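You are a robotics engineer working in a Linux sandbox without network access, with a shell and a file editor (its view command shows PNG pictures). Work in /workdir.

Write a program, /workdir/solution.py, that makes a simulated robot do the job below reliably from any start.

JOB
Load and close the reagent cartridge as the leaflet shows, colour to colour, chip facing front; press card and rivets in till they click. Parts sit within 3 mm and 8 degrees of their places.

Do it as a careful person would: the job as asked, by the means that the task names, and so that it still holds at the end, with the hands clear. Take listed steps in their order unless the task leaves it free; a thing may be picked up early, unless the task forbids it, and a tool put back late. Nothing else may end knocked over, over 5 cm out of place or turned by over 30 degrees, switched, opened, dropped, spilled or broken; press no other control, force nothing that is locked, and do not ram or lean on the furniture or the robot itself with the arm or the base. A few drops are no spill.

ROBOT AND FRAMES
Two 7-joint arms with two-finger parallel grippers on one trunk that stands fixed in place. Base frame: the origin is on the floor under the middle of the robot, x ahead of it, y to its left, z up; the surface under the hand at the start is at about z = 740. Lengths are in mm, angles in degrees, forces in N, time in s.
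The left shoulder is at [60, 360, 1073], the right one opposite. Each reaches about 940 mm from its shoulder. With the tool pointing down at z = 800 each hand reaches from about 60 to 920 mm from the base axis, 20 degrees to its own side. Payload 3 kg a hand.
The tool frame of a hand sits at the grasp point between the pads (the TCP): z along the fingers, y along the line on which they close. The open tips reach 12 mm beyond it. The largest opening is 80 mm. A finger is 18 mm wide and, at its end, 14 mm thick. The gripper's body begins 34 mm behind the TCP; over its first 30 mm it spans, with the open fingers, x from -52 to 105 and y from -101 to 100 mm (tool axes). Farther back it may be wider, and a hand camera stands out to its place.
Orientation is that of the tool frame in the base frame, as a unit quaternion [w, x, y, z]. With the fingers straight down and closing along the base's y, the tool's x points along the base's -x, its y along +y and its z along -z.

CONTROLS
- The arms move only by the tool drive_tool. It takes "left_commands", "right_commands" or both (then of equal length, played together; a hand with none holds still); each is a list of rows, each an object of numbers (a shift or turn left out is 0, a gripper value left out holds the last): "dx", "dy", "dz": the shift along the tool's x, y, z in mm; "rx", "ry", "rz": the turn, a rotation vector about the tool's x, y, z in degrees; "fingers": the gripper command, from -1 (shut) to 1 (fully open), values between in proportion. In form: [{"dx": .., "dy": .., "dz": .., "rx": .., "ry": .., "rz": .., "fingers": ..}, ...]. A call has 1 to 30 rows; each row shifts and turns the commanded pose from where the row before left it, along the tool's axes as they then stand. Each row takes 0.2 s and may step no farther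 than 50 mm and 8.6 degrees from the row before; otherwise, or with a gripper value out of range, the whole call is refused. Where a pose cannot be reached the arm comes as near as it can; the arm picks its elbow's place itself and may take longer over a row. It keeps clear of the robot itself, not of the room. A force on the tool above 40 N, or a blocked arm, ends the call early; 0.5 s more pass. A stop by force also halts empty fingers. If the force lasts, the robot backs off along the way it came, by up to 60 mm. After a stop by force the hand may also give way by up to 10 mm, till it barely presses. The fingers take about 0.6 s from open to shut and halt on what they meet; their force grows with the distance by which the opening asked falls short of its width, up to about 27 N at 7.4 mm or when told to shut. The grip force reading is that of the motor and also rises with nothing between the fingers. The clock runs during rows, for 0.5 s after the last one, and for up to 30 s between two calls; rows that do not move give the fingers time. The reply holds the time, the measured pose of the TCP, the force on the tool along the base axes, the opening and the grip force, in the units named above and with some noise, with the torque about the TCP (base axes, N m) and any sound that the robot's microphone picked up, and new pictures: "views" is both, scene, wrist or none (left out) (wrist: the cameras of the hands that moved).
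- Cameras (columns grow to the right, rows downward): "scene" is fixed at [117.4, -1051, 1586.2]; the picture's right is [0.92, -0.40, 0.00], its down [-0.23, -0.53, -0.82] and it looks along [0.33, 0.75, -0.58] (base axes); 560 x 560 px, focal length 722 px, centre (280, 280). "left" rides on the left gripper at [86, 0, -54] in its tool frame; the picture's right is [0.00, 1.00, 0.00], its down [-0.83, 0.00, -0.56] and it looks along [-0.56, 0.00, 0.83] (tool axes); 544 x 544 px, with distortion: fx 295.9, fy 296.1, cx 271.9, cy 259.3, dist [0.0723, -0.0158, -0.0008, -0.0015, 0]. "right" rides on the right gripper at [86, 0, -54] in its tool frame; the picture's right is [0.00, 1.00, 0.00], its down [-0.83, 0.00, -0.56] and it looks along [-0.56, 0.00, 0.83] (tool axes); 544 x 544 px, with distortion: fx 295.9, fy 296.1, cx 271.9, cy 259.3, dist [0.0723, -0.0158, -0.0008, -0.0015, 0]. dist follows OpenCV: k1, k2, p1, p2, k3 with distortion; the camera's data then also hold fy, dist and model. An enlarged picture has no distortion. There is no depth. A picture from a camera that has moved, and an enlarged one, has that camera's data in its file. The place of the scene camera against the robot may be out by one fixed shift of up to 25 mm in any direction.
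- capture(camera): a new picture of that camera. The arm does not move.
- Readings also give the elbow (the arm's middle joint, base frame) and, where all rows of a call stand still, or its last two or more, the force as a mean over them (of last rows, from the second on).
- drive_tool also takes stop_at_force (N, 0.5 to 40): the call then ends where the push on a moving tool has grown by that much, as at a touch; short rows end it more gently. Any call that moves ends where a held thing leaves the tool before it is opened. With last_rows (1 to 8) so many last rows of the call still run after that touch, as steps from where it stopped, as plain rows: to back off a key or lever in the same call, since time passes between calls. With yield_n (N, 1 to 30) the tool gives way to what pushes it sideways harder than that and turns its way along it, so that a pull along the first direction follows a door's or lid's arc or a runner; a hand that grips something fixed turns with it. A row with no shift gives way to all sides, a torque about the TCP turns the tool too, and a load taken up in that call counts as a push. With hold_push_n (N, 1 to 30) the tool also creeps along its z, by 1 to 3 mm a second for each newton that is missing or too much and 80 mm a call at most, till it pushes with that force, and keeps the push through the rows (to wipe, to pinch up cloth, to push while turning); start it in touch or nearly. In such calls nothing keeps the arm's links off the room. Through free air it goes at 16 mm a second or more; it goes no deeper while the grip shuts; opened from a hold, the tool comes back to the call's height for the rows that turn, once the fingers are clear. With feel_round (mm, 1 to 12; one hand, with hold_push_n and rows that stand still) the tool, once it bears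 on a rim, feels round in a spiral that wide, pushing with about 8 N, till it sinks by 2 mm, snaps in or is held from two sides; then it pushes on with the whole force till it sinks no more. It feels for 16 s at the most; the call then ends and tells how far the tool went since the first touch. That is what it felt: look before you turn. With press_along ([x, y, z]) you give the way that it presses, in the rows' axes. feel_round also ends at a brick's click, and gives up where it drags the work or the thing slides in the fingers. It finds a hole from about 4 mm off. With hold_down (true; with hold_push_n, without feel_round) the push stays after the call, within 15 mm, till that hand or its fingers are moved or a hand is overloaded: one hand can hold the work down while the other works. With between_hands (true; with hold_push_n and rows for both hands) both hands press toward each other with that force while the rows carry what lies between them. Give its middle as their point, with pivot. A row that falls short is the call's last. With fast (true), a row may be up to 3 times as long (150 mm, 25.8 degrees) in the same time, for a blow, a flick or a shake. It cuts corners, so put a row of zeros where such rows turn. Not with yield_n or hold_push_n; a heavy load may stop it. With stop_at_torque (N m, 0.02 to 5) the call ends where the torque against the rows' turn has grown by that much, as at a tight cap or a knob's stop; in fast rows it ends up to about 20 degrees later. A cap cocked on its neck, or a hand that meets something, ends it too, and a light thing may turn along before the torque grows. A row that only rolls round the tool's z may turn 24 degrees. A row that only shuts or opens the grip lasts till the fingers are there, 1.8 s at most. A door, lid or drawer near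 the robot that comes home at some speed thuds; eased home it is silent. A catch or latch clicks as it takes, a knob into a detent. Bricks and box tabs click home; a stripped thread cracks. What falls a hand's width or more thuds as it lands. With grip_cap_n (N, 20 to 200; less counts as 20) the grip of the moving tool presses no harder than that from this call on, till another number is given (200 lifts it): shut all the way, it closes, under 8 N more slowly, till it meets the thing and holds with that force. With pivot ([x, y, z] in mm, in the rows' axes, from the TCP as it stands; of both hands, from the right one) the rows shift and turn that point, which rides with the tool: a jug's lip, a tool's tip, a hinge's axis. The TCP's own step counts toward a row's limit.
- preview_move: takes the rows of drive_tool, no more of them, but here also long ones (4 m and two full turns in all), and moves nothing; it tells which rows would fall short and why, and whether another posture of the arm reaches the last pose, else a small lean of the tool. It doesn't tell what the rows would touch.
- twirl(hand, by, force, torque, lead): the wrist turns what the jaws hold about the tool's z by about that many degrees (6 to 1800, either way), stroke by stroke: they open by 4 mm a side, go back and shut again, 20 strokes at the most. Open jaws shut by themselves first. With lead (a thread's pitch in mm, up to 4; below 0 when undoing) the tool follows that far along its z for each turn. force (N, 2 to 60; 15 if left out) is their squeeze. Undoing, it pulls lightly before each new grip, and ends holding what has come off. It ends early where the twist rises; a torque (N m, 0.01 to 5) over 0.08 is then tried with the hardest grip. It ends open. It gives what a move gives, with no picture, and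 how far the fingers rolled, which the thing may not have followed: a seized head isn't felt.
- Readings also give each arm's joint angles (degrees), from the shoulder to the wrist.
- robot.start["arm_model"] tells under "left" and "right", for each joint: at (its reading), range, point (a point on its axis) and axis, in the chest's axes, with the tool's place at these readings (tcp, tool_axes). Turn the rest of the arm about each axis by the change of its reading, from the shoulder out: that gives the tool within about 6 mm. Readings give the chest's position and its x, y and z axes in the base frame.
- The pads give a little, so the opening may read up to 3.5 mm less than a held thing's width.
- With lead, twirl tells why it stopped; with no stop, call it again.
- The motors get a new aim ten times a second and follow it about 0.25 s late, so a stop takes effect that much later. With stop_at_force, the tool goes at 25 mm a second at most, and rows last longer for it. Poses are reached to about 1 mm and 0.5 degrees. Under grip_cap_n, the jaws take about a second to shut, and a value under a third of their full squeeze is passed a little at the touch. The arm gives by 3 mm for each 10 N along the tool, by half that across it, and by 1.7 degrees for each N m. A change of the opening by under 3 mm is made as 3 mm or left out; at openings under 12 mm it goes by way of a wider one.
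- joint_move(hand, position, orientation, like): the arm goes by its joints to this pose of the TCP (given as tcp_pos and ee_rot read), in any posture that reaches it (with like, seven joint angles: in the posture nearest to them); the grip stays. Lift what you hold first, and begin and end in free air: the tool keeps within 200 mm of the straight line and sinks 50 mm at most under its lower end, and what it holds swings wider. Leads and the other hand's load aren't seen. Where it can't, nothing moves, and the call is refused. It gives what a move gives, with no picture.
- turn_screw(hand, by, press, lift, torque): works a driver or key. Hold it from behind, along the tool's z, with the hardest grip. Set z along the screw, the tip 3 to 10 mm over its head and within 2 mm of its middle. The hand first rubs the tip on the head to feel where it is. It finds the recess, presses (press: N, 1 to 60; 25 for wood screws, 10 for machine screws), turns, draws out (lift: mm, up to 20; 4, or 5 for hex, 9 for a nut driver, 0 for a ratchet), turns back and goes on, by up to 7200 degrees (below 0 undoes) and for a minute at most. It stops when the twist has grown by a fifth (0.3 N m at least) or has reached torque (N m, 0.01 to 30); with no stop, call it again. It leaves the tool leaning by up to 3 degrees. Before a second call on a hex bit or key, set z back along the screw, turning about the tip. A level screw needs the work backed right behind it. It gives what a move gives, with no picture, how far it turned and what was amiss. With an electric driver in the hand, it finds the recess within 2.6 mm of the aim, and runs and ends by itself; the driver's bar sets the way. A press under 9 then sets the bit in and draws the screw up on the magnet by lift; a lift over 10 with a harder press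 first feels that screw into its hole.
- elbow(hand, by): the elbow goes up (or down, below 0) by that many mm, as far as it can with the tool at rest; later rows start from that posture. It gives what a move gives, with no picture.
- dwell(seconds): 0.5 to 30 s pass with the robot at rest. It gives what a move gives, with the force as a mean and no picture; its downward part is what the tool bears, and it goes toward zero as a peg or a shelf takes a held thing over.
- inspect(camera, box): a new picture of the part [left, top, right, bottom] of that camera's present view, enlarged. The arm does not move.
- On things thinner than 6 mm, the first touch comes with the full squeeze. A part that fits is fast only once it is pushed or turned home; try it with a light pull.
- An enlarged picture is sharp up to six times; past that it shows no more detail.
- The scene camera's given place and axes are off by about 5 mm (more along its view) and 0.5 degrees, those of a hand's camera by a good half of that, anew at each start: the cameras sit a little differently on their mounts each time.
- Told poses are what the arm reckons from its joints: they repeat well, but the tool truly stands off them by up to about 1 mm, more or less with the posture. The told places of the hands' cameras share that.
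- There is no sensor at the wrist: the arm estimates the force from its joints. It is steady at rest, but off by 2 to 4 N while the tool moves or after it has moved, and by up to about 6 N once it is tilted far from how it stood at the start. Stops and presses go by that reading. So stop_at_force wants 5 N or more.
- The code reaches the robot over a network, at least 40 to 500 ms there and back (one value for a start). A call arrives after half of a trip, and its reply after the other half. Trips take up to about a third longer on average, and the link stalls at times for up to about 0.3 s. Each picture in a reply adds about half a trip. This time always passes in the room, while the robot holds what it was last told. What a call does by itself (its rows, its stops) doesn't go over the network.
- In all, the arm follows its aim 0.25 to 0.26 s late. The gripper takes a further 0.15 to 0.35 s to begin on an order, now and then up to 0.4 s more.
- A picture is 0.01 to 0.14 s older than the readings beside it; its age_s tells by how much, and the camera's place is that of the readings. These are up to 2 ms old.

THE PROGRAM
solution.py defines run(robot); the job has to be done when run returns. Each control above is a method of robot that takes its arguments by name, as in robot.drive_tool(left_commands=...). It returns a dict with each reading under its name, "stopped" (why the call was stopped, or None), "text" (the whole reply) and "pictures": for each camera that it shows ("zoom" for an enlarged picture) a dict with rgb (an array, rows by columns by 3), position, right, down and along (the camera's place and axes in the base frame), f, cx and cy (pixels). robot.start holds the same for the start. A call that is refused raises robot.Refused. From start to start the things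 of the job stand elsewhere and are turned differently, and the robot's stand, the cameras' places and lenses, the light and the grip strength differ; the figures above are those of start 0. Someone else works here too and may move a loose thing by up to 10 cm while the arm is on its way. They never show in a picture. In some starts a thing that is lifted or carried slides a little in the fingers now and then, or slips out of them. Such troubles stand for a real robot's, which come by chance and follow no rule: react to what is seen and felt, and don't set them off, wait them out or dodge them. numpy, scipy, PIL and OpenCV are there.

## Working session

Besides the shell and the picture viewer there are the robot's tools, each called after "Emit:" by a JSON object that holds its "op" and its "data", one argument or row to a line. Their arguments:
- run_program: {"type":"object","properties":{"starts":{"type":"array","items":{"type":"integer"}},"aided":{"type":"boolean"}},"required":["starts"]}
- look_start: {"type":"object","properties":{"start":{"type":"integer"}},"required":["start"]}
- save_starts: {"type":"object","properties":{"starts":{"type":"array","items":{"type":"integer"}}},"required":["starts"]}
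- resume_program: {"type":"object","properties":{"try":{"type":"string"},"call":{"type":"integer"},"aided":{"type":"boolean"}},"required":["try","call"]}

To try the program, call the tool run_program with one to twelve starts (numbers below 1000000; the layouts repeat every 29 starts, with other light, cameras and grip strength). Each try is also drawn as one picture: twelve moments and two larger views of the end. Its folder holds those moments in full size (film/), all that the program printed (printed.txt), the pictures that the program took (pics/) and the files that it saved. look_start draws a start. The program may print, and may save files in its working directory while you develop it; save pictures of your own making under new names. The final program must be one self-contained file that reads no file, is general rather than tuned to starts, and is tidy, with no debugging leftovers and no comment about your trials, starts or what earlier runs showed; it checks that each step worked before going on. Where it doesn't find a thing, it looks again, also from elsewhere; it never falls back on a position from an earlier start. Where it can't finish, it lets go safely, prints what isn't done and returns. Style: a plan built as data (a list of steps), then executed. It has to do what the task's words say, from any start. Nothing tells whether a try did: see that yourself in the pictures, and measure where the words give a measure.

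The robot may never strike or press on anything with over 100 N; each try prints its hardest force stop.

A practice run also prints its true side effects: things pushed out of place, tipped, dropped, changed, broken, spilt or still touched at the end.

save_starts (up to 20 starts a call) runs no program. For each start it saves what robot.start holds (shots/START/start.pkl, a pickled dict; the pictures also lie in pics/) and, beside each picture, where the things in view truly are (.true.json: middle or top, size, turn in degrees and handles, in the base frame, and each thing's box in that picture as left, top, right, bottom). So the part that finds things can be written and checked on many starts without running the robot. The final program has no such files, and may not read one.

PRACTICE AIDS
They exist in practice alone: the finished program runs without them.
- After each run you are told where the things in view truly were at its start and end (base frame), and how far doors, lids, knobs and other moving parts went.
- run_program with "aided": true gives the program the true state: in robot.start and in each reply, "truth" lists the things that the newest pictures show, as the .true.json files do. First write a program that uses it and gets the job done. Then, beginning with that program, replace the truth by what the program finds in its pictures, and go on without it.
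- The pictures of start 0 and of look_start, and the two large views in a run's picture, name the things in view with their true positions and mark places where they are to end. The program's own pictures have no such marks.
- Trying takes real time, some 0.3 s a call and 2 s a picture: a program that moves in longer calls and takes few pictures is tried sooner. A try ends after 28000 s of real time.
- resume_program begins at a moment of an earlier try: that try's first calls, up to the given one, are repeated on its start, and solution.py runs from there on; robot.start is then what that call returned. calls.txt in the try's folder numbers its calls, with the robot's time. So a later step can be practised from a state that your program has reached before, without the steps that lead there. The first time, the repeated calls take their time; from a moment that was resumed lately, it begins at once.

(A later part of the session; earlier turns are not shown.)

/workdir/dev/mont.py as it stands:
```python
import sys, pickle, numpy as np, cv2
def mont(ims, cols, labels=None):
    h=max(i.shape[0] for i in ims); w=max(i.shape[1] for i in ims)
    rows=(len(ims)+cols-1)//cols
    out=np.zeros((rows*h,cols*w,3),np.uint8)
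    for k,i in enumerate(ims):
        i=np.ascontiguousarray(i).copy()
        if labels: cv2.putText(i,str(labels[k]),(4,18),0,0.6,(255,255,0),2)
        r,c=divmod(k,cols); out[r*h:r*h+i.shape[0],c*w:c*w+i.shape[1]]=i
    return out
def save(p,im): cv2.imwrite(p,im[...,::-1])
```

View /workdir/tmp/m0.png

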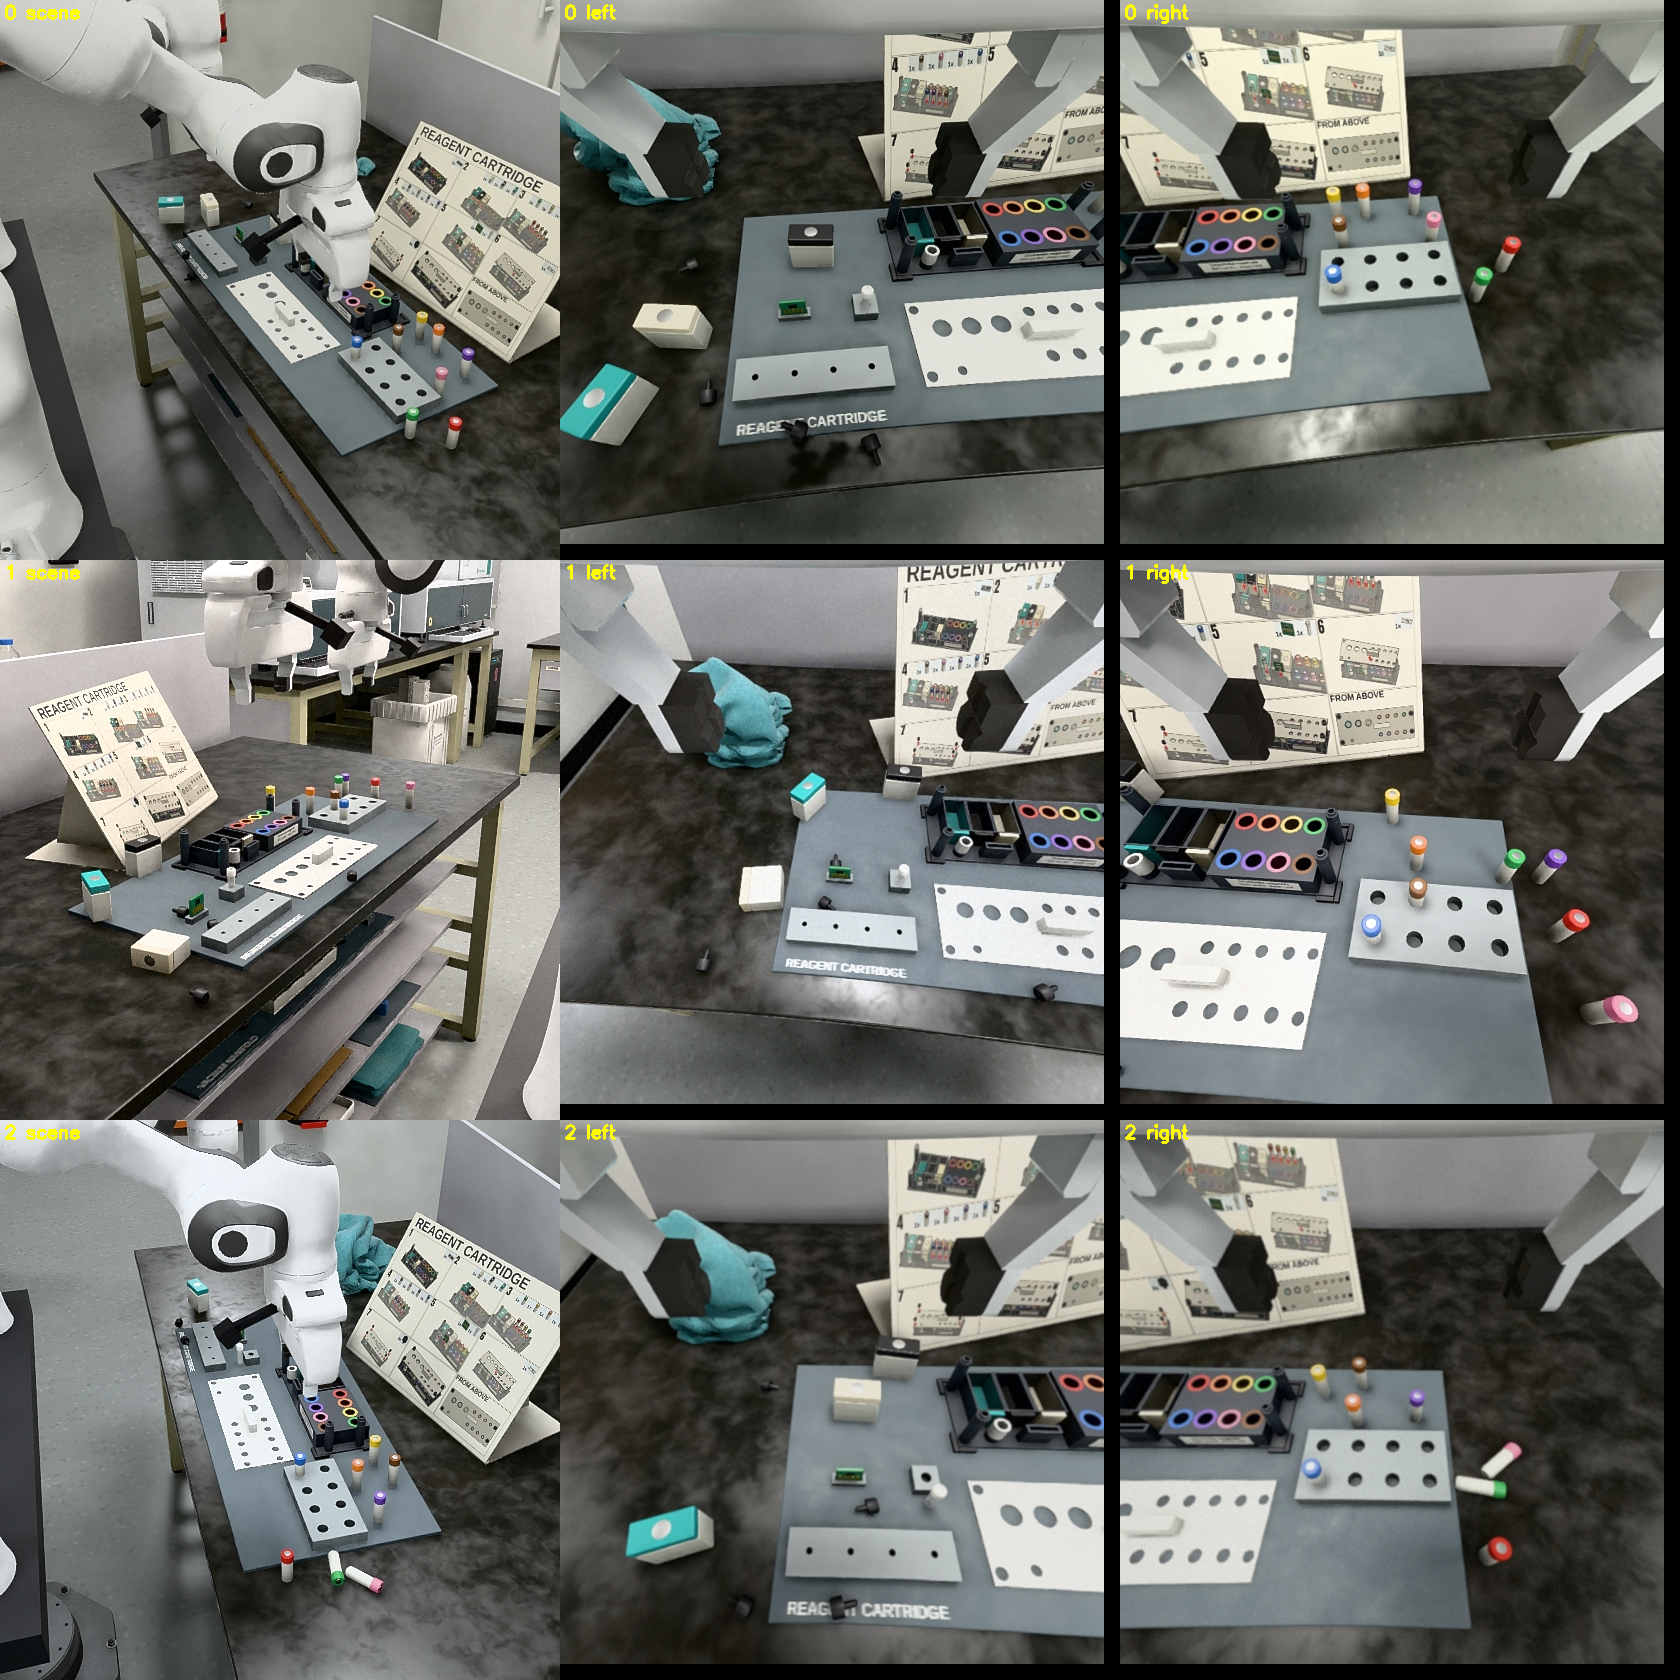

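View /workdir/tmp/m1.png

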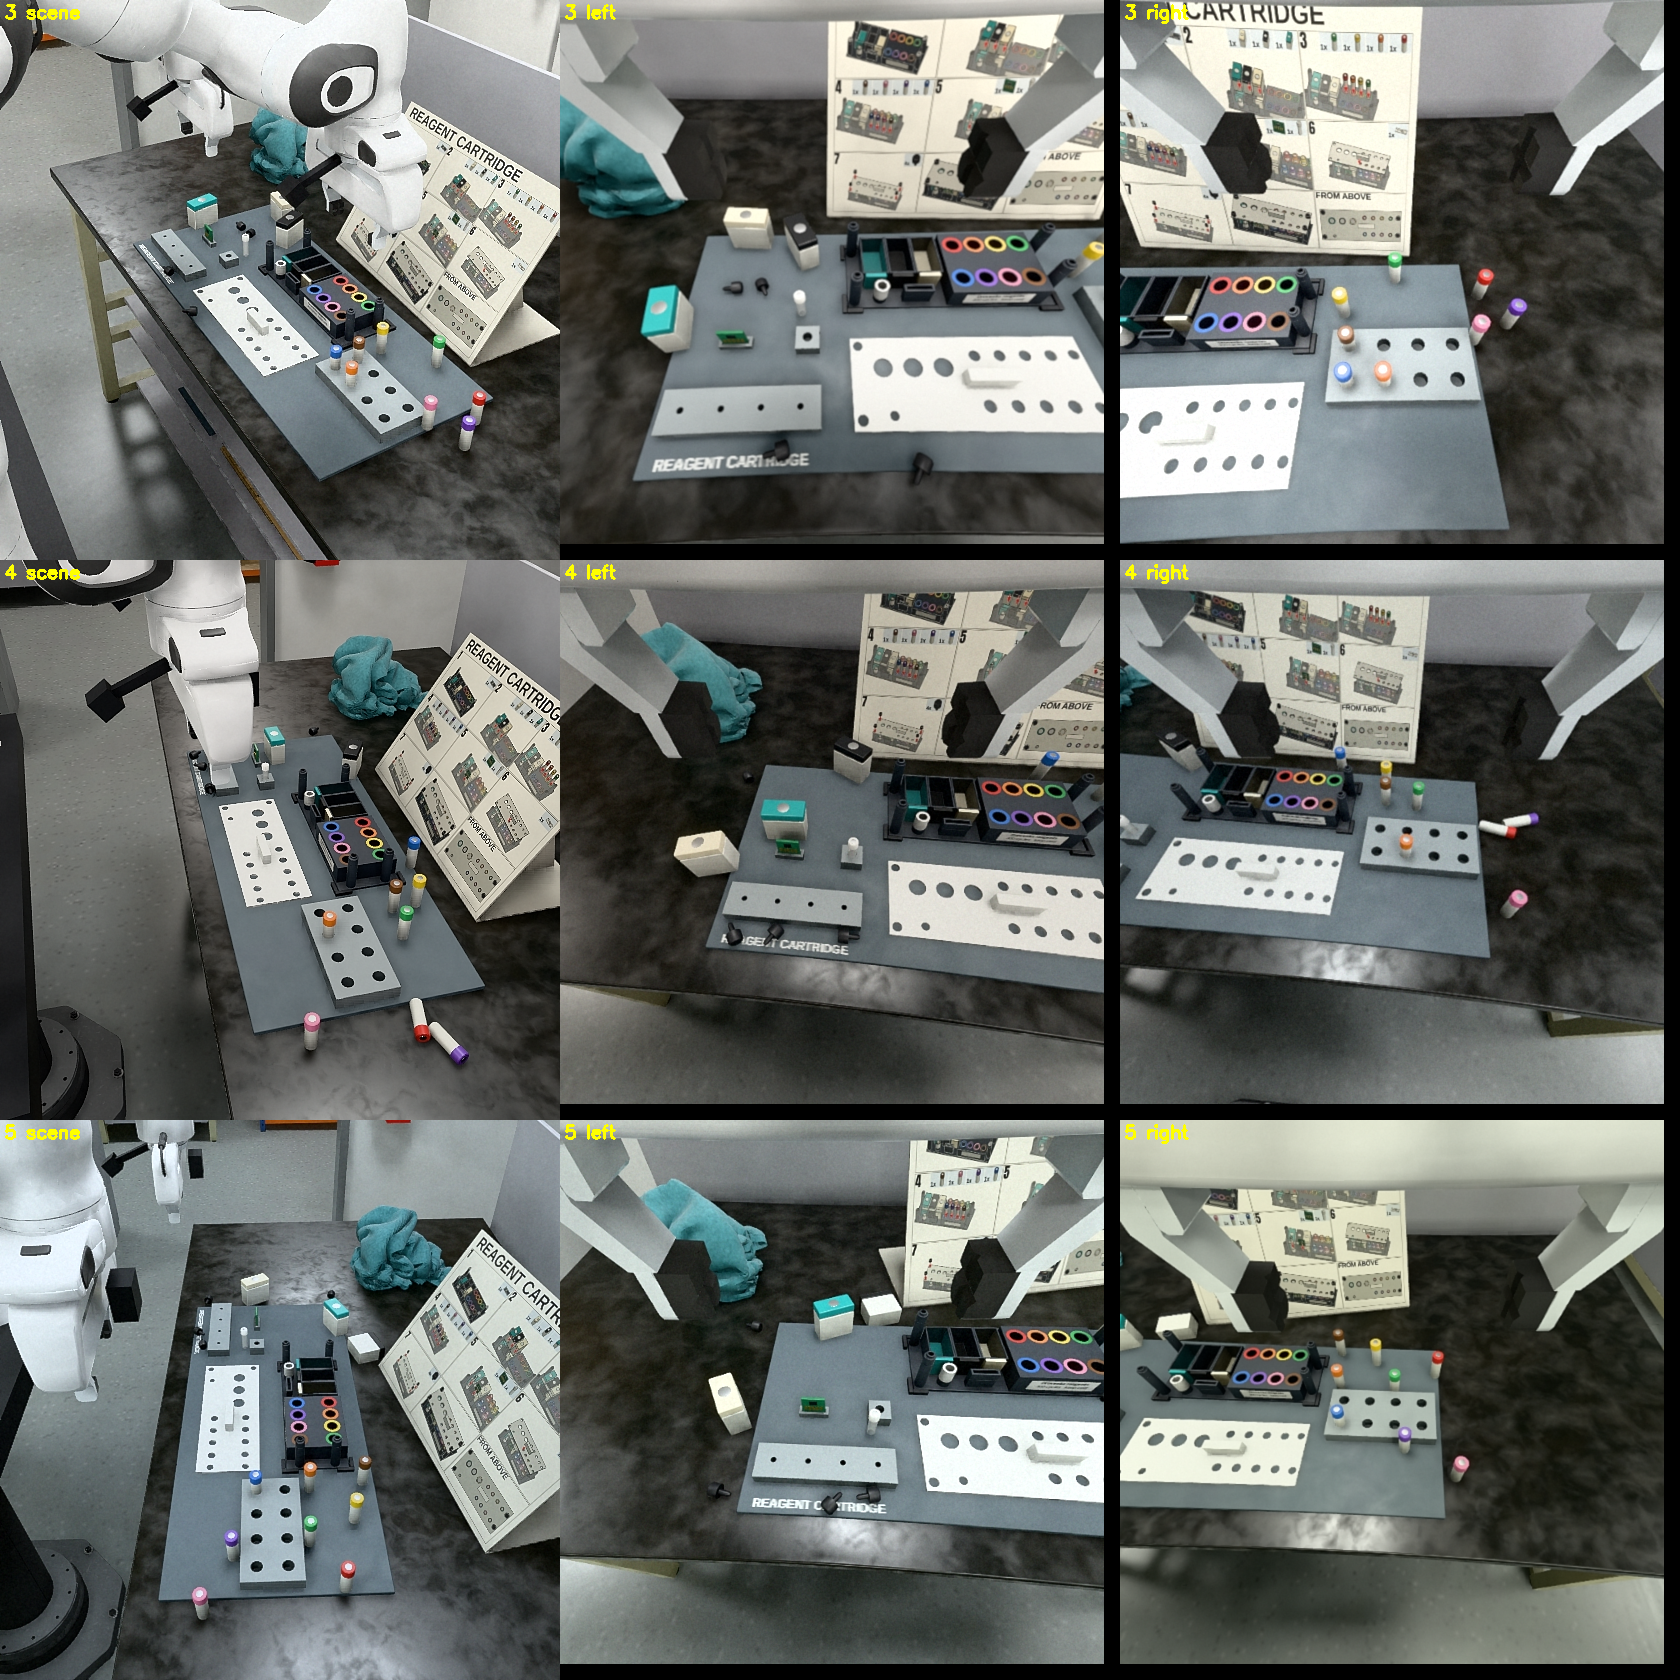

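```bash
cd /workdir; cat > dev/truth.py <<'E'
import json, pickle, numpy as np
def truth(s):
    th={}
    for c in ['scene','left','right']:
        for t in json.load(open(f'/workdir/shots/{s}/pics/000_{c}.true.json'))['things']:
            k=(t['name'],tuple(t.get('centre',t.get('top',[0]))))
            th[k]={a:b for a,b in t.items() if a!='box'}
    return list(th.values())
E
python3 -c "
import sys; sys.path.insert(0,'dev')
from truth import *
keys=set()
for s in range(29):
    T=truth(s)
    d=pickle.load(open(f'shots/{s}/start.pkl','rb'))
    print('start',s,len(T),'L',d['left_tcp_pos'],d['left_ee_rot'],'R',d['right_tcp_pos'],d['right_ee_rot'],d['chest position'])
    for t in T: keys|=set(t)
    print('   ',' | '.join('%s %s y%d t%d'%(t['name'].split()[0] if 'rivet' not in t['name'] else 'riv',','.join('%d'%x for x in t['centre']),t['yaw'],t['tilt']) for t in T))
print(keys)
"
```

```text
start 0 16 L [496.0, 147.7, 1012.2] [0.0, 0.0, 1.0, 0.0] R [506.9, -322.7, 1013.3] [0.0, 0.0, 1.0, 0.0] [-0.2, -0.1, 1073.1]
    red 669,-470,767 y48 t0 | orange 765,-281,775 y89 t0 | yellow 757,-241,775 y-107 t0 | green 622,-427,767 y28 t0 | blue 619,-256,777 y-85 t0 | purple 773,-355,775 y-177 t0 | pink 706,-376,775 y171 t0 | brown 701,-254,775 y-88 t0 | teal 475,349,767 y70 t0 | black 666,170,775 y180 t0 | cream 555,316,767 y-3 t0 | white 586,105,772 y-85 t0 | cartridge 556,-79,760 y-85 t0 | green 578,189,766 y-85 t0 | riv 491,273,748 y101 t90 | riv 653,337,749 y31 t90
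start 1 16 L [498.0, 214.0, 1085.0] [-0.001, -0.001, 1.0, 0.0] R [563.9, -258.4, 1018.6] [0.0, 0.001, 1.0, 0.0] [0.3, -0.1, 1072.9]
    red 587,-434,767 y-107 t0 | orange 668,-287,775 y115 t0 | yellow 741,-258,775 y163 t0 | green 651,-389,775 y-165 t0 | blue 576,-239,777 y-95 t0 | purple 656,-437,767 y28 t0 | pink 514,-442,767 y-49 t0 | brown 614,-284,777 y-95 t0 | teal 751,256,775 y-127 t0 | black 784,99,775 y-9 t0 | cream 598,316,754 y94 t90 | white 606,122,772 y-95 t0 | cartridge 545,-54,760 y-95 t0 | green 613,207,766 y-95 t0 | riv 639,212,756 y-63 t90 | riv 570,223,756 y-37 t90
start 2 16 L [555.3, 158.9, 1031.6] [-0.001, -0.002, 1.0, -0.001] R [548.7, -393.2, 1038.7] [0.001, 0.0, 1.0, -0.001] [0.1, 0.1, 1072.9]
    red 506,-491,767 y13 t0 | orange 664,-347,775 y99 t0 | yellow 712,-299,775 y148 t0 | green 577,-496,748 y-9 t89 | blue 580,-310,777 y-91 t0 | purple 670,-425,775 y-123 t0 | pink 609,-527,748 y45 t89 | brown 725,-351,775 y-102 t0 | teal 532,310,767 y-165 t0 | black 758,66,775 y170 t0 | cream 686,125,775 y175 t0 | white 566,50,770 y-20 t0 | cartridge 538,-127,760 y-91 t0 | green 591,137,766 y-91 t0 | riv 731,244,749 y-12 t90 | riv 559,119,756 y19 t90
start 3 16 L [541.2, 113.1, 1032.6] [0.0, 0.001, 1.0, 0.0] R [590.4, -266.0, 1058.3] [0.0, 0.0, 1.0, 0.0] [0.0, 0.0, 1073.2]
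    red 737,-391,767 y-131 t0 | orange 607,-258,777 y-89 t0 | yellow 702,-203,775 y160 t0 | green 759,-272,775 y-179 t0 | blue 606,-216,777 y-89 t0 | purple 691,-422,767 y-32 t0 | pink 664,-371,775 y-76 t0 | brown 649,-215,777 y-72 t0 | teal 620,304,775 y-80 t0 | black 740,159,775 y-64 t0 | cream 765,235,775 y-3 t0 | white 642,155,770 y47 t0 | cartridge 557,-35,760 y-89 t0 | green 599,231,766 y-89 t0 | riv 676,209,756 y-138 t90 | riv 676,249,756 y75 t90
start 4 16 L [482.4, 53.5, 1041.4] [0.0, 0.0, 1.0, 0.001] R [419.5, -354.5, 1078.1] [0.0, -0.001, 1.0, -0.001] [0.1, -0.1, 1073.1]
    red 624,-527,748 y154 t89 | orange 564,-377,777 y-96 t0 | yellow 716,-347,775 y56 t0 | green 668,-399,775 y179 t0 | blue 751,-267,775 y-105 t0 | purple 640,-567,748 y-168 t89 | pink 485,-514,767 y-68 t0 | brown 679,-347,775 y-49 t0 | teal 652,116,775 y177 t0 | black 777,19,775 y143 t0 | cream 599,210,772 y4 t10 | white 604,25,772 y-96 t0 | cartridge 540,-149,760 y-96 t0 | green 612,110,766 y-96 t0 | riv 500,120,757 y-128 t90 | riv 770,194,748 y120 t90
start 5 16 L [496.2, 205.5, 1029.3] [-0.001, 0.001, 1.0, 0.001] R [454.1, -297.9, 1100.6] [0.0, 0.0, 1.0, 0.0] [-0.1, 0.1, 1073.1]
    red 710,-373,775 y42 t0 | orange 682,-207,775 y123 t0 | yellow 740,-269,775 y-46 t0 | green 671,-301,775 y-46 t0 | blue 602,-216,777 y-93 t0 | purple 565,-314,775 y-141 t0 | pink 524,-388,767 y164 t0 | brown 765,-202,775 y-65 t0 | teal 786,204,775 y21 t0 | black 835,126,754 y62 t90 | cream 629,336,767 y-66 t0 | white 598,156,770 y-92 t0 | cartridge 565,-32,760 y-93 t0 | green 626,230,766 y-93 t0 | riv 799,336,748 y-16 t90 | riv 523,333,749 y-17 t90
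start 6 16 L [526.6, 205.6, 1085.3] [0.0, 0.0, 1.0, 0.0] R [502.4, -241.0, 1044.3] [-0.001, 0.0, 1.0, 0.001] [0.1, 0.0, 1073.0]
    red 714,-341,775 y171 t0 | orange 750,-300,775 y14 t0 | yellow 783,-248,775 y41 t0 | green 646,-469,767 y-108 t0 | blue 727,-234,775 y23 t0 | purple 716,-397,775 y55 t0 | pink 566,-450,767 y-55 t0 | brown 706,-278,775 y-4 t0 | teal 696,299,772 y15 t10 | black 735,118,775 y84 t0 | cream 628,317,767 y25 t0 | white 627,125,770 y-49 t0 | cartridge 562,-77,760 y-87 t0 | green 594,191,766 y-87 t0 | riv 554,250,757 y89 t90 | riv 522,308,749 y170 t90
start 7 16 L [613.4, 142.2, 1063.8] [0.0, 0.0, 1.0, 0.0] R [531.7, -297.6, 1064.4] [0.0, 0.0, 1.0, 0.0] [0.1, -0.2, 1073.0]
    red 678,-456,767 y-89 t0 | orange 662,-268,775 y-14 t0 | yellow 736,-303,775 y35 t0 | green 532,-463,767 y100 t0 | blue 626,-307,777 y-84 t0 | purple 573,-446,767 y127 t0 | pink 662,-341,775 y33 t0 | brown 741,-262,775 y-17 t0 | teal 775,226,775 y-69 t0 | black 726,89,775 y-97 t0 | cream 693,216,775 y-135 t0 | white 612,104,770 y-7 t0 | cartridge 564,-74,760 y-97 t0 | green 641,184,766 y-97 t0 | riv 756,300,749 y148 t90 | riv 600,259,756 y-123 t90
start 8 16 L [571.2, -15.5, 1076.2] [0.001, 0.0, 1.0, 0.0] R [431.3, -446.2, 1104.9] [0.0, 0.0, 1.0, 0.0] [-0.2, -0.1, 1073.0]
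    red 513,-737,775 y57 t0 | orange 629,-622,775 y-125 t0 | yellow 695,-668,775 y40 t0 | green 531,-860,767 y-55 t0 | blue 627,-673,775 y-62 t0 | purple 648,-721,775 y-33 t0 | pink 584,-813,767 y78 t0 | brown 587,-684,777 y-92 t0 | teal 598,-73,767 y100 t0 | black 765,-177,772 y72 t11 | cream 709,-67,767 y19 t0 | white 596,-310,770 y-13 t0 | cartridge 508,-456,760 y-92 t0 | green 566,-193,766 y-92 t0 | riv 672,-156,756 y24 t90 | riv 516,-100,748 y-120 t90
start 9 16 L [656.1, 156.9, 1073.3] [-0.001, 0.003, 1.0, 0.0] R [545.0, -350.5, 1047.9] [0.0, 0.0, 1.0, 0.0] [-0.1, 0.1, 1073.0]
    red 542,-425,767 y56 t0 | orange 570,-302,777 y-94 t0 | yellow 696,-280,775 y-70 t0 | green 603,-448,767 y-49 t0 | blue 677,-241,775 y59 t0 | purple 662,-372,775 y-80 t0 | pink 699,-325,775 y169 t0 | brown 612,-305,777 y-94 t0 | teal 783,270,772 y-19 t11 | black 734,120,775 y104 t0 | cream 542,340,767 y149 t0 | white 631,88,770 y103 t0 | cartridge 541,-75,760 y-94 t0 | green 609,185,766 y-94 t0 | riv 598,316,749 y-39 t90 | riv 611,273,749 y-143 t90
start 10 16 L [620.0, 239.7, 1099.8] [0.0, 0.0, 1.0, 0.0] R [563.5, -221.8, 1097.7] [0.0, 0.0, 1.0, 0.0] [0.1, 0.1, 1073.0]
    red 615,-377,767 y-79 t0 | orange 608,-247,777 y-90 t0 | yellow 769,-205,775 y-105 t0 | green 695,-391,767 y45 t0 | blue 608,-205,777 y-90 t0 | purple 756,-264,775 y-47 t0 | pink 576,-403,767 y114 t0 | brown 712,-246,775 y8 t0 | teal 661,312,775 y58 t0 | black 754,158,775 y43 t0 | cream 577,396,767 y96 t0 | white 636,176,770 y-46 t0 | cartridge 560,-23,760 y-90 t0 | green 605,242,766 y-90 t0 | riv 510,360,749 y14 t90 | riv 576,348,748 y-92 t90
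start 11 16 L [507.3, 423.4, 1045.4] [0.0, 0.0, 1.0, 0.0] R [480.6, -66.2, 1018.5] [0.001, 0.0, 1.0, 0.0] [-0.3, 0.2, 1072.9]
    red 577,-215,767 y2 t0 | orange 686,-46,775 y-37 t0 | yellow 633,-12,777 y-92 t0 | green 671,-81,775 y107 t0 | blue 771,34,775 y123 t0 | purple 680,-190,767 y-178 t0 | pink 657,-225,767 y51 t0 | brown 725,-15,775 y132 t0 | teal 770,408,775 y-72 t0 | black 838,491,767 y-129 t0 | cream 626,589,767 y-160 t0 | white 606,352,772 y-92 t0 | cartridge 552,174,760 y-92 t0 | green 609,437,766 y-92 t0 | riv 531,553,749 y3 t90 | riv 571,427,756 y83 t90
start 12 16 L [566.4, 351.2, 1011.9] [0.0, -0.001, 1.0, 0.0] R [549.1, -161.6, 1010.2] [0.0, -0.001, 1.0, 0.0] [-0.1, -0.0, 1073.0]
    red 600,-306,767 y-74 t0 | orange 617,-173,777 y-83 t0 | yellow 630,-97,775 y-86 t0 | green 710,-328,767 y-123 t0 | blue 747,-129,775 y87 t0 | purple 704,-191,775 y-162 t0 | pink 737,-258,775 y37 t0 | brown 730,-91,775 y108 t0 | teal 439,391,772 y-167 t12 | black 725,246,775 y-55 t0 | cream 598,429,767 y98 t0 | white 571,228,772 y-83 t0 | cartridge 545,44,760 y-83 t0 | green 562,313,766 y-83 t0 | riv 620,325,757 y52 t90 | riv 690,505,749 y-65 t90
start 13 16 L [582.3, 268.1, 1056.5] [0.0, 0.001, 1.0, 0.0] R [532.3, -152.9, 1058.3] [0.0, 0.0, 1.0, 0.0] [-0.1, -0.1, 1073.1]
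    red 571,-306,767 y-174 t0 | orange 731,-117,775 y25 t0 | yellow 677,-113,775 y48 t0 | green 643,-259,775 y-127 t0 | blue 666,-179,775 y28 t0 | purple 678,-281,775 y77 t0 | pink 607,-320,748 y-176 t89 | brown 609,-176,777 y-93 t0 | teal 775,298,775 y-156 t0 | black 687,224,775 y-93 t0 | cream 727,437,767 y-151 t0 | white 623,252,770 y-38 t0 | cartridge 535,52,760 y-93 t0 | green 597,314,766 y-93 t0 | riv 642,329,757 y54 t90 | riv 488,373,757 y21 t90
start 14 16 L [496.0, 146.9, 1097.5] [0.0, 0.002, 1.0, 0.001] R [588.1, -301.3, 1029.6] [0.0, 0.0, 1.0, 0.0] [0.1, 0.0, 1073.0]
    red 589,-370,767 y35 t0 | orange 716,-238,775 y-120 t0 | yellow 785,-202,775 y-83 t0 | green 694,-409,767 y-94 t0 | blue 623,-190,777 y-87 t0 | purple 635,-357,767 y-174 t0 | pink 768,-370,748 y-170 t89 | brown 727,-177,775 y150 t0 | teal 670,381,754 y-162 t90 | black 772,222,775 y-75 t0 | cream 755,376,754 y62 t90 | white 608,171,772 y-87 t0 | cartridge 569,-11,760 y-87 t0 | green 604,256,766 y-87 t0 | riv 546,372,748 y-175 t90 | riv 560,289,757 y124 t90
start 15 16 L [537.2, 279.7, 1081.5] [0.0, 0.0, 1.0, 0.0] R [626.9, -276.0, 1047.3] [0.0, 0.0, 1.0, 0.0] [0.1, -0.1, 1073.2]
    red 619,-358,767 y75 t0 | orange 707,-131,775 y169 t0 | yellow 708,-170,775 y148 t0 | green 756,-215,775 y127 t0 | blue 763,-174,775 y-101 t0 | purple 774,-260,775 y100 t0 | pink 620,-314,767 y16 t0 | brown 755,-131,775 y15 t0 | teal 614,348,775 y-161 t0 | black 696,216,775 y91 t0 | cream 707,343,775 y-47 t0 | white 597,189,770 y179 t0 | cartridge 561,32,760 y-84 t0 | green 579,300,766 y-84 t0 | riv 558,406,749 y-71 t90 | riv 756,293,757 y-67 t90
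start 16 16 L [482.9, 48.1, 998.4] [0.001, -0.001, 1.0, 0.0] R [517.7, -419.8, 1085.2] [0.0, 0.0, 1.0, 0.0] [0.2, -0.1, 1072.8]
    red 520,-604,748 y155 t89 | orange 637,-434,775 y-147 t0 | yellow 706,-377,775 y25 t0 | green 640,-491,775 y-179 t0 | blue 553,-380,777 y-96 t0 | purple 572,-566,767 y-112 t0 | pink 543,-566,748 y4 t89 | brown 650,-398,775 y177 t0 | teal 682,56,775 y2 t0 | black 823,60,767 y-176 t0 | cream 762,111,775 y98 t0 | white 652,-9,770 y143 t0 | cartridge 526,-194,760 y-96 t0 | green 600,64,766 y-96 t0 | riv 574,59,757 y97 t90 | riv 569,93,757 y-27 t90
start 17 16 L [493.4, 240.3, 1067.3] [0.0, 0.001, 1.0, 0.0] R [584.0, -300.1, 1025.3] [0.0, 0.0, 1.0, 0.0] [0.1, -0.2, 1072.8]
    red 745,-257,775 y96 t0 | orange 698,-179,775 y-55 t0 | yellow 704,-225,775 y2 t0 | green 685,-270,775 y-150 t0 | blue 748,-192,775 y167 t0 | purple 583,-395,767 y-165 t0 | pink 609,-283,777 y-88 t0 | brown 650,-240,777 y-88 t0 | teal 502,359,767 y-75 t0 | black 738,208,775 y-23 t0 | cream 597,307,775 y-90 t0 | white 645,188,770 y-118 t0 | cartridge 555,-19,760 y-88 t0 | green 595,248,766 y-88 t0 | riv 747,312,756 y-126 t90 | riv 622,380,749 y-160 t90
start 18 16 L [560.3, 181.6, 1099.5] [-0.001, 0.0, 1.0, 0.001] R [587.6, -321.4, 1045.2] [0.0, -0.001, 1.0, 0.0] [-0.1, 0.0, 1072.9]
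    red 565,-423,767 y176 t0 | orange 751,-180,775 y-179 t0 | yellow 654,-227,775 y-2 t0 | green 650,-387,767 y-7 t0 | blue 687,-245,775 y93 t0 | purple 526,-415,767 y-22 t0 | pink 505,-380,767 y176 t0 | brown 616,-245,777 y-92 t0 | teal 632,392,767 y14 t0 | black 681,207,775 y24 t0 | cream 689,303,775 y7 t0 | white 623,166,770 y80 t0 | cartridge 522,-26,760 y82 t0 | green 595,245,766 y-92 t0 | riv 751,250,756 y160 t90 | riv 547,354,749 y-137 t90
start 19 16 L [594.8, 151.7, 1073.4] [0.0, 0.0, 1.0, 0.0] R [597.1, -294.6, 1072.2] [0.0, 0.0, 1.0, 0.0] [0.1, -0.0, 1073.0]
    red 635,-333,775 y-30 t0 | orange 543,-291,777 y-97 t0 | yellow 681,-269,775 y58 t0 | green 573,-440,767 y-26 t0 | blue 701,-309,775 y-20 t0 | purple 452,-433,767 y-165 t0 | pink 608,-385,775 y123 t0 | brown 638,-236,775 y-20 t0 | teal 557,333,767 y129 t0 | black 768,123,775 y173 t0 | cream 731,280,772 y-147 t9 | white 615,109,770 y1 t0 | cartridge 524,-63,760 y-97 t0 | green 602,194,766 y-97 t0 | riv 605,326,749 y-85 t90 | riv 668,294,748 y147 t90
start 20 16 L [517.8, 235.3, 1062.9] [0.0, 0.0, 1.0, 0.0] R [565.3, -246.6, 1084.5] [-0.001, 0.0, 1.0, 0.0] [-0.0, -0.1, 1072.8]
    red 613,-373,767 y5 t0 | orange 693,-205,775 y-130 t0 | yellow 752,-124,775 y109 t0 | green 556,-383,767 y162 t0 | blue 681,-161,775 y-171 t0 | purple 651,-395,767 y110 t0 | pink 725,-271,775 y-128 t0 | brown 628,-225,777 y-88 t0 | teal 670,419,767 y-120 t0 | black 682,177,775 y156 t0 | cream 726,300,775 y57 t0 | white 614,184,770 y-176 t0 | cartridge 530,-5,760 y-88 t0 | green 566,262,766 y-88 t0 | riv 491,368,749 y-35 t90 | riv 454,236,756 y-62 t90
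start 21 16 L [598.2, 227.8, 1037.0] [0.001, -0.001, 1.0, 0.0] R [581.6, -328.3, 1085.8] [0.0, -0.001, 1.0, 0.0] [-0.2, -0.2, 1073.0]
    red 753,-312,775 y160 t0 | orange 724,-276,775 y71 t0 | yellow 791,-262,775 y-5 t0 | green 750,-428,767 y39 t0 | blue 630,-243,777 y-86 t0 | purple 763,-375,775 y-76 t0 | pink 702,-449,767 y-71 t0 | brown 712,-239,775 y64 t0 | teal 659,357,767 y-6 t0 | black 692,154,775 y108 t0 | cream 745,274,775 y9 t0 | white 589,98,770 y-166 t0 | cartridge 572,-65,760 y-86 t0 | green 601,203,766 y-86 t0 | riv 567,188,756 y77 t90 | riv 520,319,749 y18 t90
start 22 16 L [506.9, 207.1, 1054.8] [0.0, 0.001, 1.0, 0.001] R [491.6, -226.3, 1076.6] [0.0, 0.0, 1.0, 0.0] [0.0, 0.2, 1072.8]
    red 741,-318,767 y-168 t0 | orange 626,-193,777 y-87 t0 | yellow 704,-168,775 y-154 t0 | green 578,-343,767 y-161 t0 | blue 623,-151,777 y-87 t0 | purple 756,-262,775 y142 t0 | pink 720,-221,775 y-152 t0 | brown 755,-182,775 y-77 t0 | teal 641,441,767 y69 t0 | black 718,243,775 y-147 t0 | cream 724,364,775 y81 t0 | white 653,188,770 y-25 t0 | cartridge 566,27,760 y-87 t0 | green 597,295,766 y-87 t0 | riv 741,420,749 y-165 t90 | riv 539,388,748 y-118 t90
start 23 16 L [559.6, 233.2, 1083.9] [0.0, 0.0, 1.0, 0.0] R [457.1, -256.3, 1076.2] [0.0, 0.0, 1.0, 0.0] [-0.1, 0.1, 1072.9]
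    red 650,-301,775 y-2 t0 | orange 678,-196,775 y-149 t0 | yellow 644,-192,775 y-169 t0 | green 645,-366,775 y121 t0 | blue 731,-233,775 y-10 t0 | purple 711,-299,775 y-172 t0 | pink 529,-425,767 y-153 t0 | brown 662,-263,775 y175 t0 | teal 658,349,767 y-167 t0 | black 659,170,775 y-129 t0 | cream 665,243,775 y54 t0 | white 583,101,770 y97 t0 | cartridge 500,-77,760 y-110 t0 | green 578,233,766 y-91 t0 | riv 734,259,757 y-46 t90 | riv 552,339,749 y-26 t90
start 24 16 L [557.4, 179.7, 1008.0] [0.0, 0.001, 1.0, 0.0] R [592.2, -358.5, 1035.8] [0.0, 0.001, 1.0, 0.0] [-0.1, -0.1, 1073.0]
    red 693,-407,748 y179 t89 | orange 680,-256,775 y15 t0 | yellow 735,-253,775 y-51 t0 | green 569,-431,767 y-19 t0 | blue 764,-213,775 y-13 t0 | purple 630,-444,767 y-75 t0 | pink 687,-301,775 y-18 t0 | brown 647,-262,777 y-87 t0 | teal 679,204,775 y-87 t0 | black 682,144,775 y-87 t0 | cream 661,359,767 y125 t0 | white 620,152,770 y-99 t0 | cartridge 549,-42,760 y-87 t0 | green 583,225,766 y-87 t0 | riv 531,344,749 y151 t90 | riv 580,278,756 y20 t90
start 25 16 L [606.9, 214.1, 1068.8] [-0.001, 0.001, 1.0, 0.0] R [604.2, -326.6, 1035.4] [0.0, 0.0, 1.0, 0.0] [-0.2, -0.1, 1073.1]
    red 685,-433,767 y18 t0 | orange 674,-247,775 y-142 t0 | yellow 631,-242,777 y-93 t0 | green 615,-416,767 y36 t0 | blue 722,-234,775 y114 t0 | purple 720,-352,775 y-27 t0 | pink 527,-448,767 y-163 t0 | brown 629,-284,777 y-93 t0 | teal 810,274,772 y-93 t12 | black 783,116,775 y66 t0 | cream 571,318,754 y-75 t90 | white 641,90,770 y-101 t0 | cartridge 551,-56,760 y-93 t0 | green 610,207,766 y-93 t0 | riv 643,193,757 y-17 t90 | riv 694,208,757 y120 t90
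start 26 16 L [568.1, 164.5, 1091.9] [0.001, -0.001, 1.0, 0.001] R [521.7, -255.6, 1065.9] [0.001, -0.002, 1.0, 0.0] [-0.0, 0.1, 1073.1]
    red 727,-305,775 y163 t0 | orange 605,-247,777 y-88 t0 | yellow 768,-174,775 y-147 t0 | green 726,-267,775 y52 t0 | blue 704,-173,775 y-11 t0 | purple 689,-372,767 y0 t0 | pink 604,-416,767 y132 t0 | brown 736,-210,775 y2 t0 | teal 731,222,775 y143 t0 | black 808,138,754 y162 t90 | cream 744,371,767 y49 t0 | white 612,160,770 y31 t0 | cartridge 551,-25,760 y-88 t0 | green 589,242,766 y-88 t0 | riv 645,291,756 y100 t90 | riv 682,302,756 y21 t90
start 27 16 L [499.9, 192.9, 1064.8] [0.0, -0.003, 1.0, -0.001] R [478.7, -340.5, 1020.4] [0.0, 0.0, 1.0, 0.0] [0.1, 0.0, 1073.0]
    red 649,-349,775 y52 t0 | orange 556,-329,777 y-95 t0 | yellow 745,-217,775 y45 t0 | green 531,-497,767 y-33 t0 | blue 645,-285,775 y15 t0 | purple 599,-509,767 y-82 t0 | pink 621,-473,767 y44 t0 | brown 690,-324,775 y-82 t0 | teal 767,174,775 y-163 t0 | black 687,65,775 y-95 t0 | cream 663,137,775 y-74 t0 | white 592,73,772 y-95 t0 | cartridge 529,-102,760 y-95 t0 | green 599,158,766 y-95 t0 | riv 679,268,749 y-179 t90 | riv 528,267,748 y36 t90
start 28 16 L [479.6, -72.6, 1018.2] [0.0, -0.001, 1.0, 0.0] R [309.5, -410.2, 1104.2] [0.0, 0.0, 1.0, 0.001] [0.1, 0.2, 1073.1]
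    red 695,-738,775 y-47 t0 | orange 719,-622,775 y-89 t0 | yellow 674,-628,775 y-106 t0 | green 654,-767,775 y-105 t0 | blue 577,-621,777 y-89 t0 | purple 554,-803,767 y-77 t0 | pink 579,-705,777 y-89 t0 | brown 785,-541,748 y90 t89 | teal 495,-20,767 y-34 t0 | black 745,-228,775 y-11 t0 | cream 652,-69,771 y-17 t9 | white 603,-288,770 y-106 t0 | cartridge 529,-440,760 y-89 t0 | green 572,-174,766 y-89 t0 | riv 720,-142,757 y41 t90 | riv 517,-78,752 y85 t180
{'yaw', 'foot_top_z', 'size', 'tilt', 'name', 'centre'}
```

```bash
cd /workdir; cat > solution.py <<'E'
import numpy as np, pickle
from scipy.spatial.transform import Rotation as Rot
def pose(r,h):
    q=r[h+'_ee_rot']; return np.array(r[h+'_tcp_pos']), Rot.from_quat([q[1],q[2],q[3],q[0]]).as_matrix()
def goto(robot,r,h,p,R,fingers=1,views='none'):
    p0,R0=pose(r,h)
    rv=Rot.from_matrix(R0.T@R).as_rotvec(degrees=True)
    n=int(max(np.linalg.norm(np.array(p)-p0)/40,np.linalg.norm(rv)/8))+1
    rows=[];Rc=R0
    for i in range(n):
        d=Rc.T@(np.array(p)-p0)/n
        rows.append(dict(dx=d[0],dy=d[1],dz=d[2],rx=rv[0]/n,ry=rv[1]/n,rz=rv[2]/n,fingers=fingers))
        Rc=Rc@Rot.from_rotvec(rv/n,degrees=True).as_matrix()
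    r=robot.drive_tool(**{h+'_commands':rows},views=views)
    print(r['text'])
    return r
DOWN=np.diag([-1.,1,-1])
def run(robot):
    r=robot.start
    print(r.keys())
    r=goto(robot,r,'right',[500,-450,1020],DOWN)
    R=Rot.from_euler('y',-10,degrees=True).as_matrix()@DOWN
    r=goto(robot,r,'left',[700,-80,1000],R,views='wrist')
    z=robot.inspect(camera='left',box=[136,136,408,408]); print(z['text']); print({k:v for k,v in z['pictures']['zoom'].items() if k!='rgb'},z['pictures']['zoom']['rgb'].shape)
    R=Rot.from_euler('y',-25,degrees=True).as_matrix()@DOWN
    r=goto(robot,r,'left',[700,-60,1050],R,views='wrist')
    for y in range(100,400,100):
        for x in range(140,400,90):
            z=robot.inspect(camera='left',box=[x,y,x+100,y+100])
E
```

```text
(no output)
```

Emit:
{"op": "run_program", "data": {
  "starts": [0],
  "aided": true
}}

```text
start 0: the program ran to its end; ended at 12 s after 13 calls; force stops 0; side effects: none; picture: runs/003_start0/film.png
truly, at the start (base frame, mm): red reagent vial middle [669.0, -470.0, 767.0], turned 48.0 degrees; orange reagent vial middle [765.0, -281.0, 775.0], turned 89.0 degrees; yellow reagent vial middle [757.0, -241.0, 775.0], turned -107.0 degrees; green reagent vial middle [622.0, -427.0, 767.0], turned 28.0 degrees; blue reagent vial middle [619.0, -256.0, 777.0], turned -85.0 degrees; purple reagent vial middle [773.0, -355.0, 775.0], turned -177.0 degrees; pink reagent vial middle [706.0, -376.0, 775.0], turned 171.0 degrees; brown reagent vial middle [701.0, -254.0, 775.0], turned -88.0 degrees; teal buffer tank middle [475.0, 349.0, 767.0], turned 70.0 degrees; black buffer tank middle [666.0, 170.0, 775.0], turned 180.0 degrees; cream buffer tank middle [555.0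, 316.0, 767.0], turned -3.0 degrees; white pooled library tube middle [586.0, 105.0, 772.0], turned -85.0 degrees; cartridge cover middle [556.0, -79.0, 760.0], turned -85.0 degrees; green chip card middle [578.0, 189.0, 766.0], turned -85.0 degrees; push rivet middle [491.0, 273.0, 748.0], turned 101.0 degrees; push rivet middle [653.0, 337.0, 749.0], turned 31.0 degrees
truly, at the end (base frame, mm): red reagent vial middle [669.0, -470.0, 767.0], turned 48.0 degrees; orange reagent vial middle [765.0, -281.0, 775.0], turned 89.0 degrees; yellow reagent vial middle [757.0, -241.0, 775.0], turned -107.0 degrees; green reagent vial middle [622.0, -427.0, 767.0], turned 28.0 degrees; blue reagent vial middle [619.0, -256.0, 777.0], turned -85.0 degrees; purple reagent vial middle [773.0, -355.0, 775.0], turned -177.0 degrees; pink reagent vial middle [706.0, -376.0, 775.0], turned 171.0 degrees; brown reagent vial middle [701.0, -254.0, 775.0], turned -88.0 degrees; teal buffer tank middle [475.0, 349.0, 767.0], turned 70.0 degrees; black buffer tank middle [666.0, 170.0, 775.0], turned 180.0 degrees; cream buffer tank middle [555.0, 316.0, 767.0], turned -3.0 degrees; white pooled library tube middle [586.0, 105.0, 772.0], turned -85.0 degrees; cartridge cover middle [556.0, -79.0, 760.0], turned -85.0 degrees; green chip card middle [578.0, 189.0, 766.0], turned -85.0 degrees; push rivet middle [491.0, 273.0, 748.0], turned 101.0 degrees; push rivet middle [653.0, 337.0, 749.0], turned 31.0 degrees
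 [0.1, 0.1, -0.2]
left_wrist_torque: [0.0, 0.02, 0.06]
left_grip_width: 79.9
left_gripper_force: 0.1
left_joint angles: [20.9, -6.5, 5.0, 135.4, 0.7, 51.1, 25.4]
left_elbow: [99.9, 337.1, 1396.1]
right_tcp_pos: [500.2, -450.1, 1020.0]
right_ee_rot: [0.0, 0.0, 1.0, 0.001]
right_force: [-0.1, -0.1, -2.0]
right_wrist_torque: [-0.22, 0.13, 0.08]
right_grip_width: 79.9
right_gripper_force: 0.0
right_joint angles: [-6.8, -13.2, -4.7, 141.3, -1.3, 51.9, -10.6]
right_elbow: [67.1, -368.0, 1399.1]
right joints allow a turn about the tool's z of: [130.0, -240.0]
chest position: [-0.1, -0.2, 1073.1]
chest axes: [[1.0, -0.0001, -0.0001], [0.0001, 1.0, 0.0001], [0.0001, -0.0001, 1.0]]
clock: 4.8
left_tcp_pos: [700.1, -78.6, 1000.5]
left_ee_rot: [0.087, 0.0, 0.996, -0.003]
left_force: [0.2, -0.6, 0.3]
left_wrist_torque: [-0.12, -0.03, -0.05]
left_grip_width: 79.9
left_gripper_force: 0.0
left_joint angles: [31.2, 41.7, 6.5, 69.7, -11.3, 60.9, 40.5]
left_elbow: [287.0, 212.1, 1254.0]
right_tcp_pos: [500.1, -449.8, 1020.0]
right_ee_rot: [0.0, 0.0, 1.0, 0.0]
right_force: [0.0, -2.2, 0.4]
right_wrist_torque: [0.07, -0.15, 0.04]
right_grip_width: 79.9
right_gripper_force: 0.2
right_joint angles: [-6.8, -13.2, -4.6, 141.4, -1.4, 51.9, -10.5]
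right_elbow: [67.1, -368.0, 1399.1]
left joints allow a turn about the tool's z of: [260.0, -90.0]
chest position: [-0.2, -0.1, 1073.1]
chest axes: [[1.0, 0.0, 0.0], [0.0, 1.0, 0.0], [0.0, 0.0, 1.0]]
2.03 times; it has an f, cx and cy of its own
{'position': array([ 606.4,  -79.3, 1039.4]), 'right': array([-0.0014,  1.    , -0.0071]), 'down': array([0.7176, 0.006 , 0.6965]), 'along': array([ 0.6965, -0.0042, -0.7176]), 'f': 600.3, 'cx': 271.2, 'cy': 246.9, 'age_s': 0.024} (544, 544, 3)
clock: 7.3
left_tcp_pos: [700.2, -61.9, 1049.5]
left_ee_rot: [0.216, 0.0, 0.976, 0.001]
left_force: [-1.1, -0.7, -0.3]
left_wrist_torque: [-0.03, -0.26, 0.04]
left_grip_width: 79.9
left_gripper_force: 0.1
left_joint angles: [34.5, 30.6, 1.4, 84.8, -21.1, 46.0, 47.9]
left_elbow: [249.9, 227.1, 1302.9]
right_tcp_pos: [500.2, -450.0, 1020.2]
right_ee_rot: [0.0, 0.0, 1.0, 0.0]
right_force: [0.5, -2.6, -0.9]
right_wrist_torque: [-0.05, 0.08, 0.01]
right_grip_width: 79.9
right_gripper_force: 0.0
right_joint angles: [-6.8, -13.2, -4.7, 141.3, -1.4, 51.9, -10.5]
right_elbow: [67.1, -368.0, 1399.1]
left joints allow a turn about the tool's z of: [270.0, -100.0]
chest position: [-0.3, 0.0, 1073.1]
chest axes: [[1.0, 0.0, 0.0001], [0.0, 1.0, 0.0], [-0.0001, 0.0, 1.0]]
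```

```bash
cd /workdir; ls -R runs/003_start0; cat runs/003_start0/calls.txt; head -c 600 runs/003_start0/printed.txt; python3 -c "
import sys,glob; sys.path.insert(0,'dev')
from mont import *
fs=sorted(glob.glob('runs/003_start0/pics/*.png'))
ims=[cv2.imread(f)[::-1,::-1,::-1] for f in fs]
save('tmp/a.png',mont(ims[-9:][::-1],3))
save('tmp/b.png',mont(ims[:-9],3))
"
```

```text
runs/003_start0:
calls.txt
film
film.png
pics
printed.txt
solution.py

runs/003_start0/film:
00_0s.png
01_0s.png
02_5s.png
03_5s.png
04_5s.png
05_5s.png
06_10s.png
07_10s.png
08_10s.png
09_10s.png
10_12s.png
11_12s.png

runs/003_start0/pics:
000_left.json
000_left.png
000_right.json
000_right.png
000_scene.json
000_scene.png
002_left.json
002_left.png
003_zoom.json
003_zoom.png
005_left.json
005_left.png
006_zoom.json
006_zoom.png
007_zoom.json
007_zoom.png
008_zoom.json
008_zoom.png
009_zoom.json
009_zoom.png
010_zoom.json
010_zoom.png
011_zoom.json
011_zoom.png
012_zoom.json
012_zoom.png
014_zoom.json
014_zoom.png
015_zoom.json
015_zoom.png
1 1.6 s drive_tool
2 4.8 s drive_tool
3 5.2 s inspect
4 7.3 s drive_tool
5 7.8 s inspect
6 8.2 s inspect
7 8.7 s inspect
8 9.1 s inspect
9 9.6 s inspect
10 10.0 s inspect
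11 10.4 s inspect
12 10.8 s inspect
13 11.3 s inspect
dict_keys(['stopped', 'text', 'clock', 'left_tcp_pos', 'left_ee_rot', 'left_force', 'left_wrist_torque', 'left_grip_width', 'left_gripper_force', 'left_joint angles', 'left_elbow', 'right_tcp_pos', 'right_ee_rot', 'right_force', 'right_wrist_torque', 'right_grip_width', 'right_gripper_force', 'right_joint angles', 'right_elbow', 'chest position', 'chest axes', 'truth', 'pictures', 'arm_model'])
clock: 1.6
left_tcp_pos: [496.2, 147.4, 1012.2]
left_ee_rot: [0.0, 0.0, 1.0, 0.0]
left_force: [0.1, 0.1, -0.2]
left_wrist_torque: [0.0, 0.02, 0.06]
left_grip_width: 79.9
left_gripper_force: 0.1
left_joi
```

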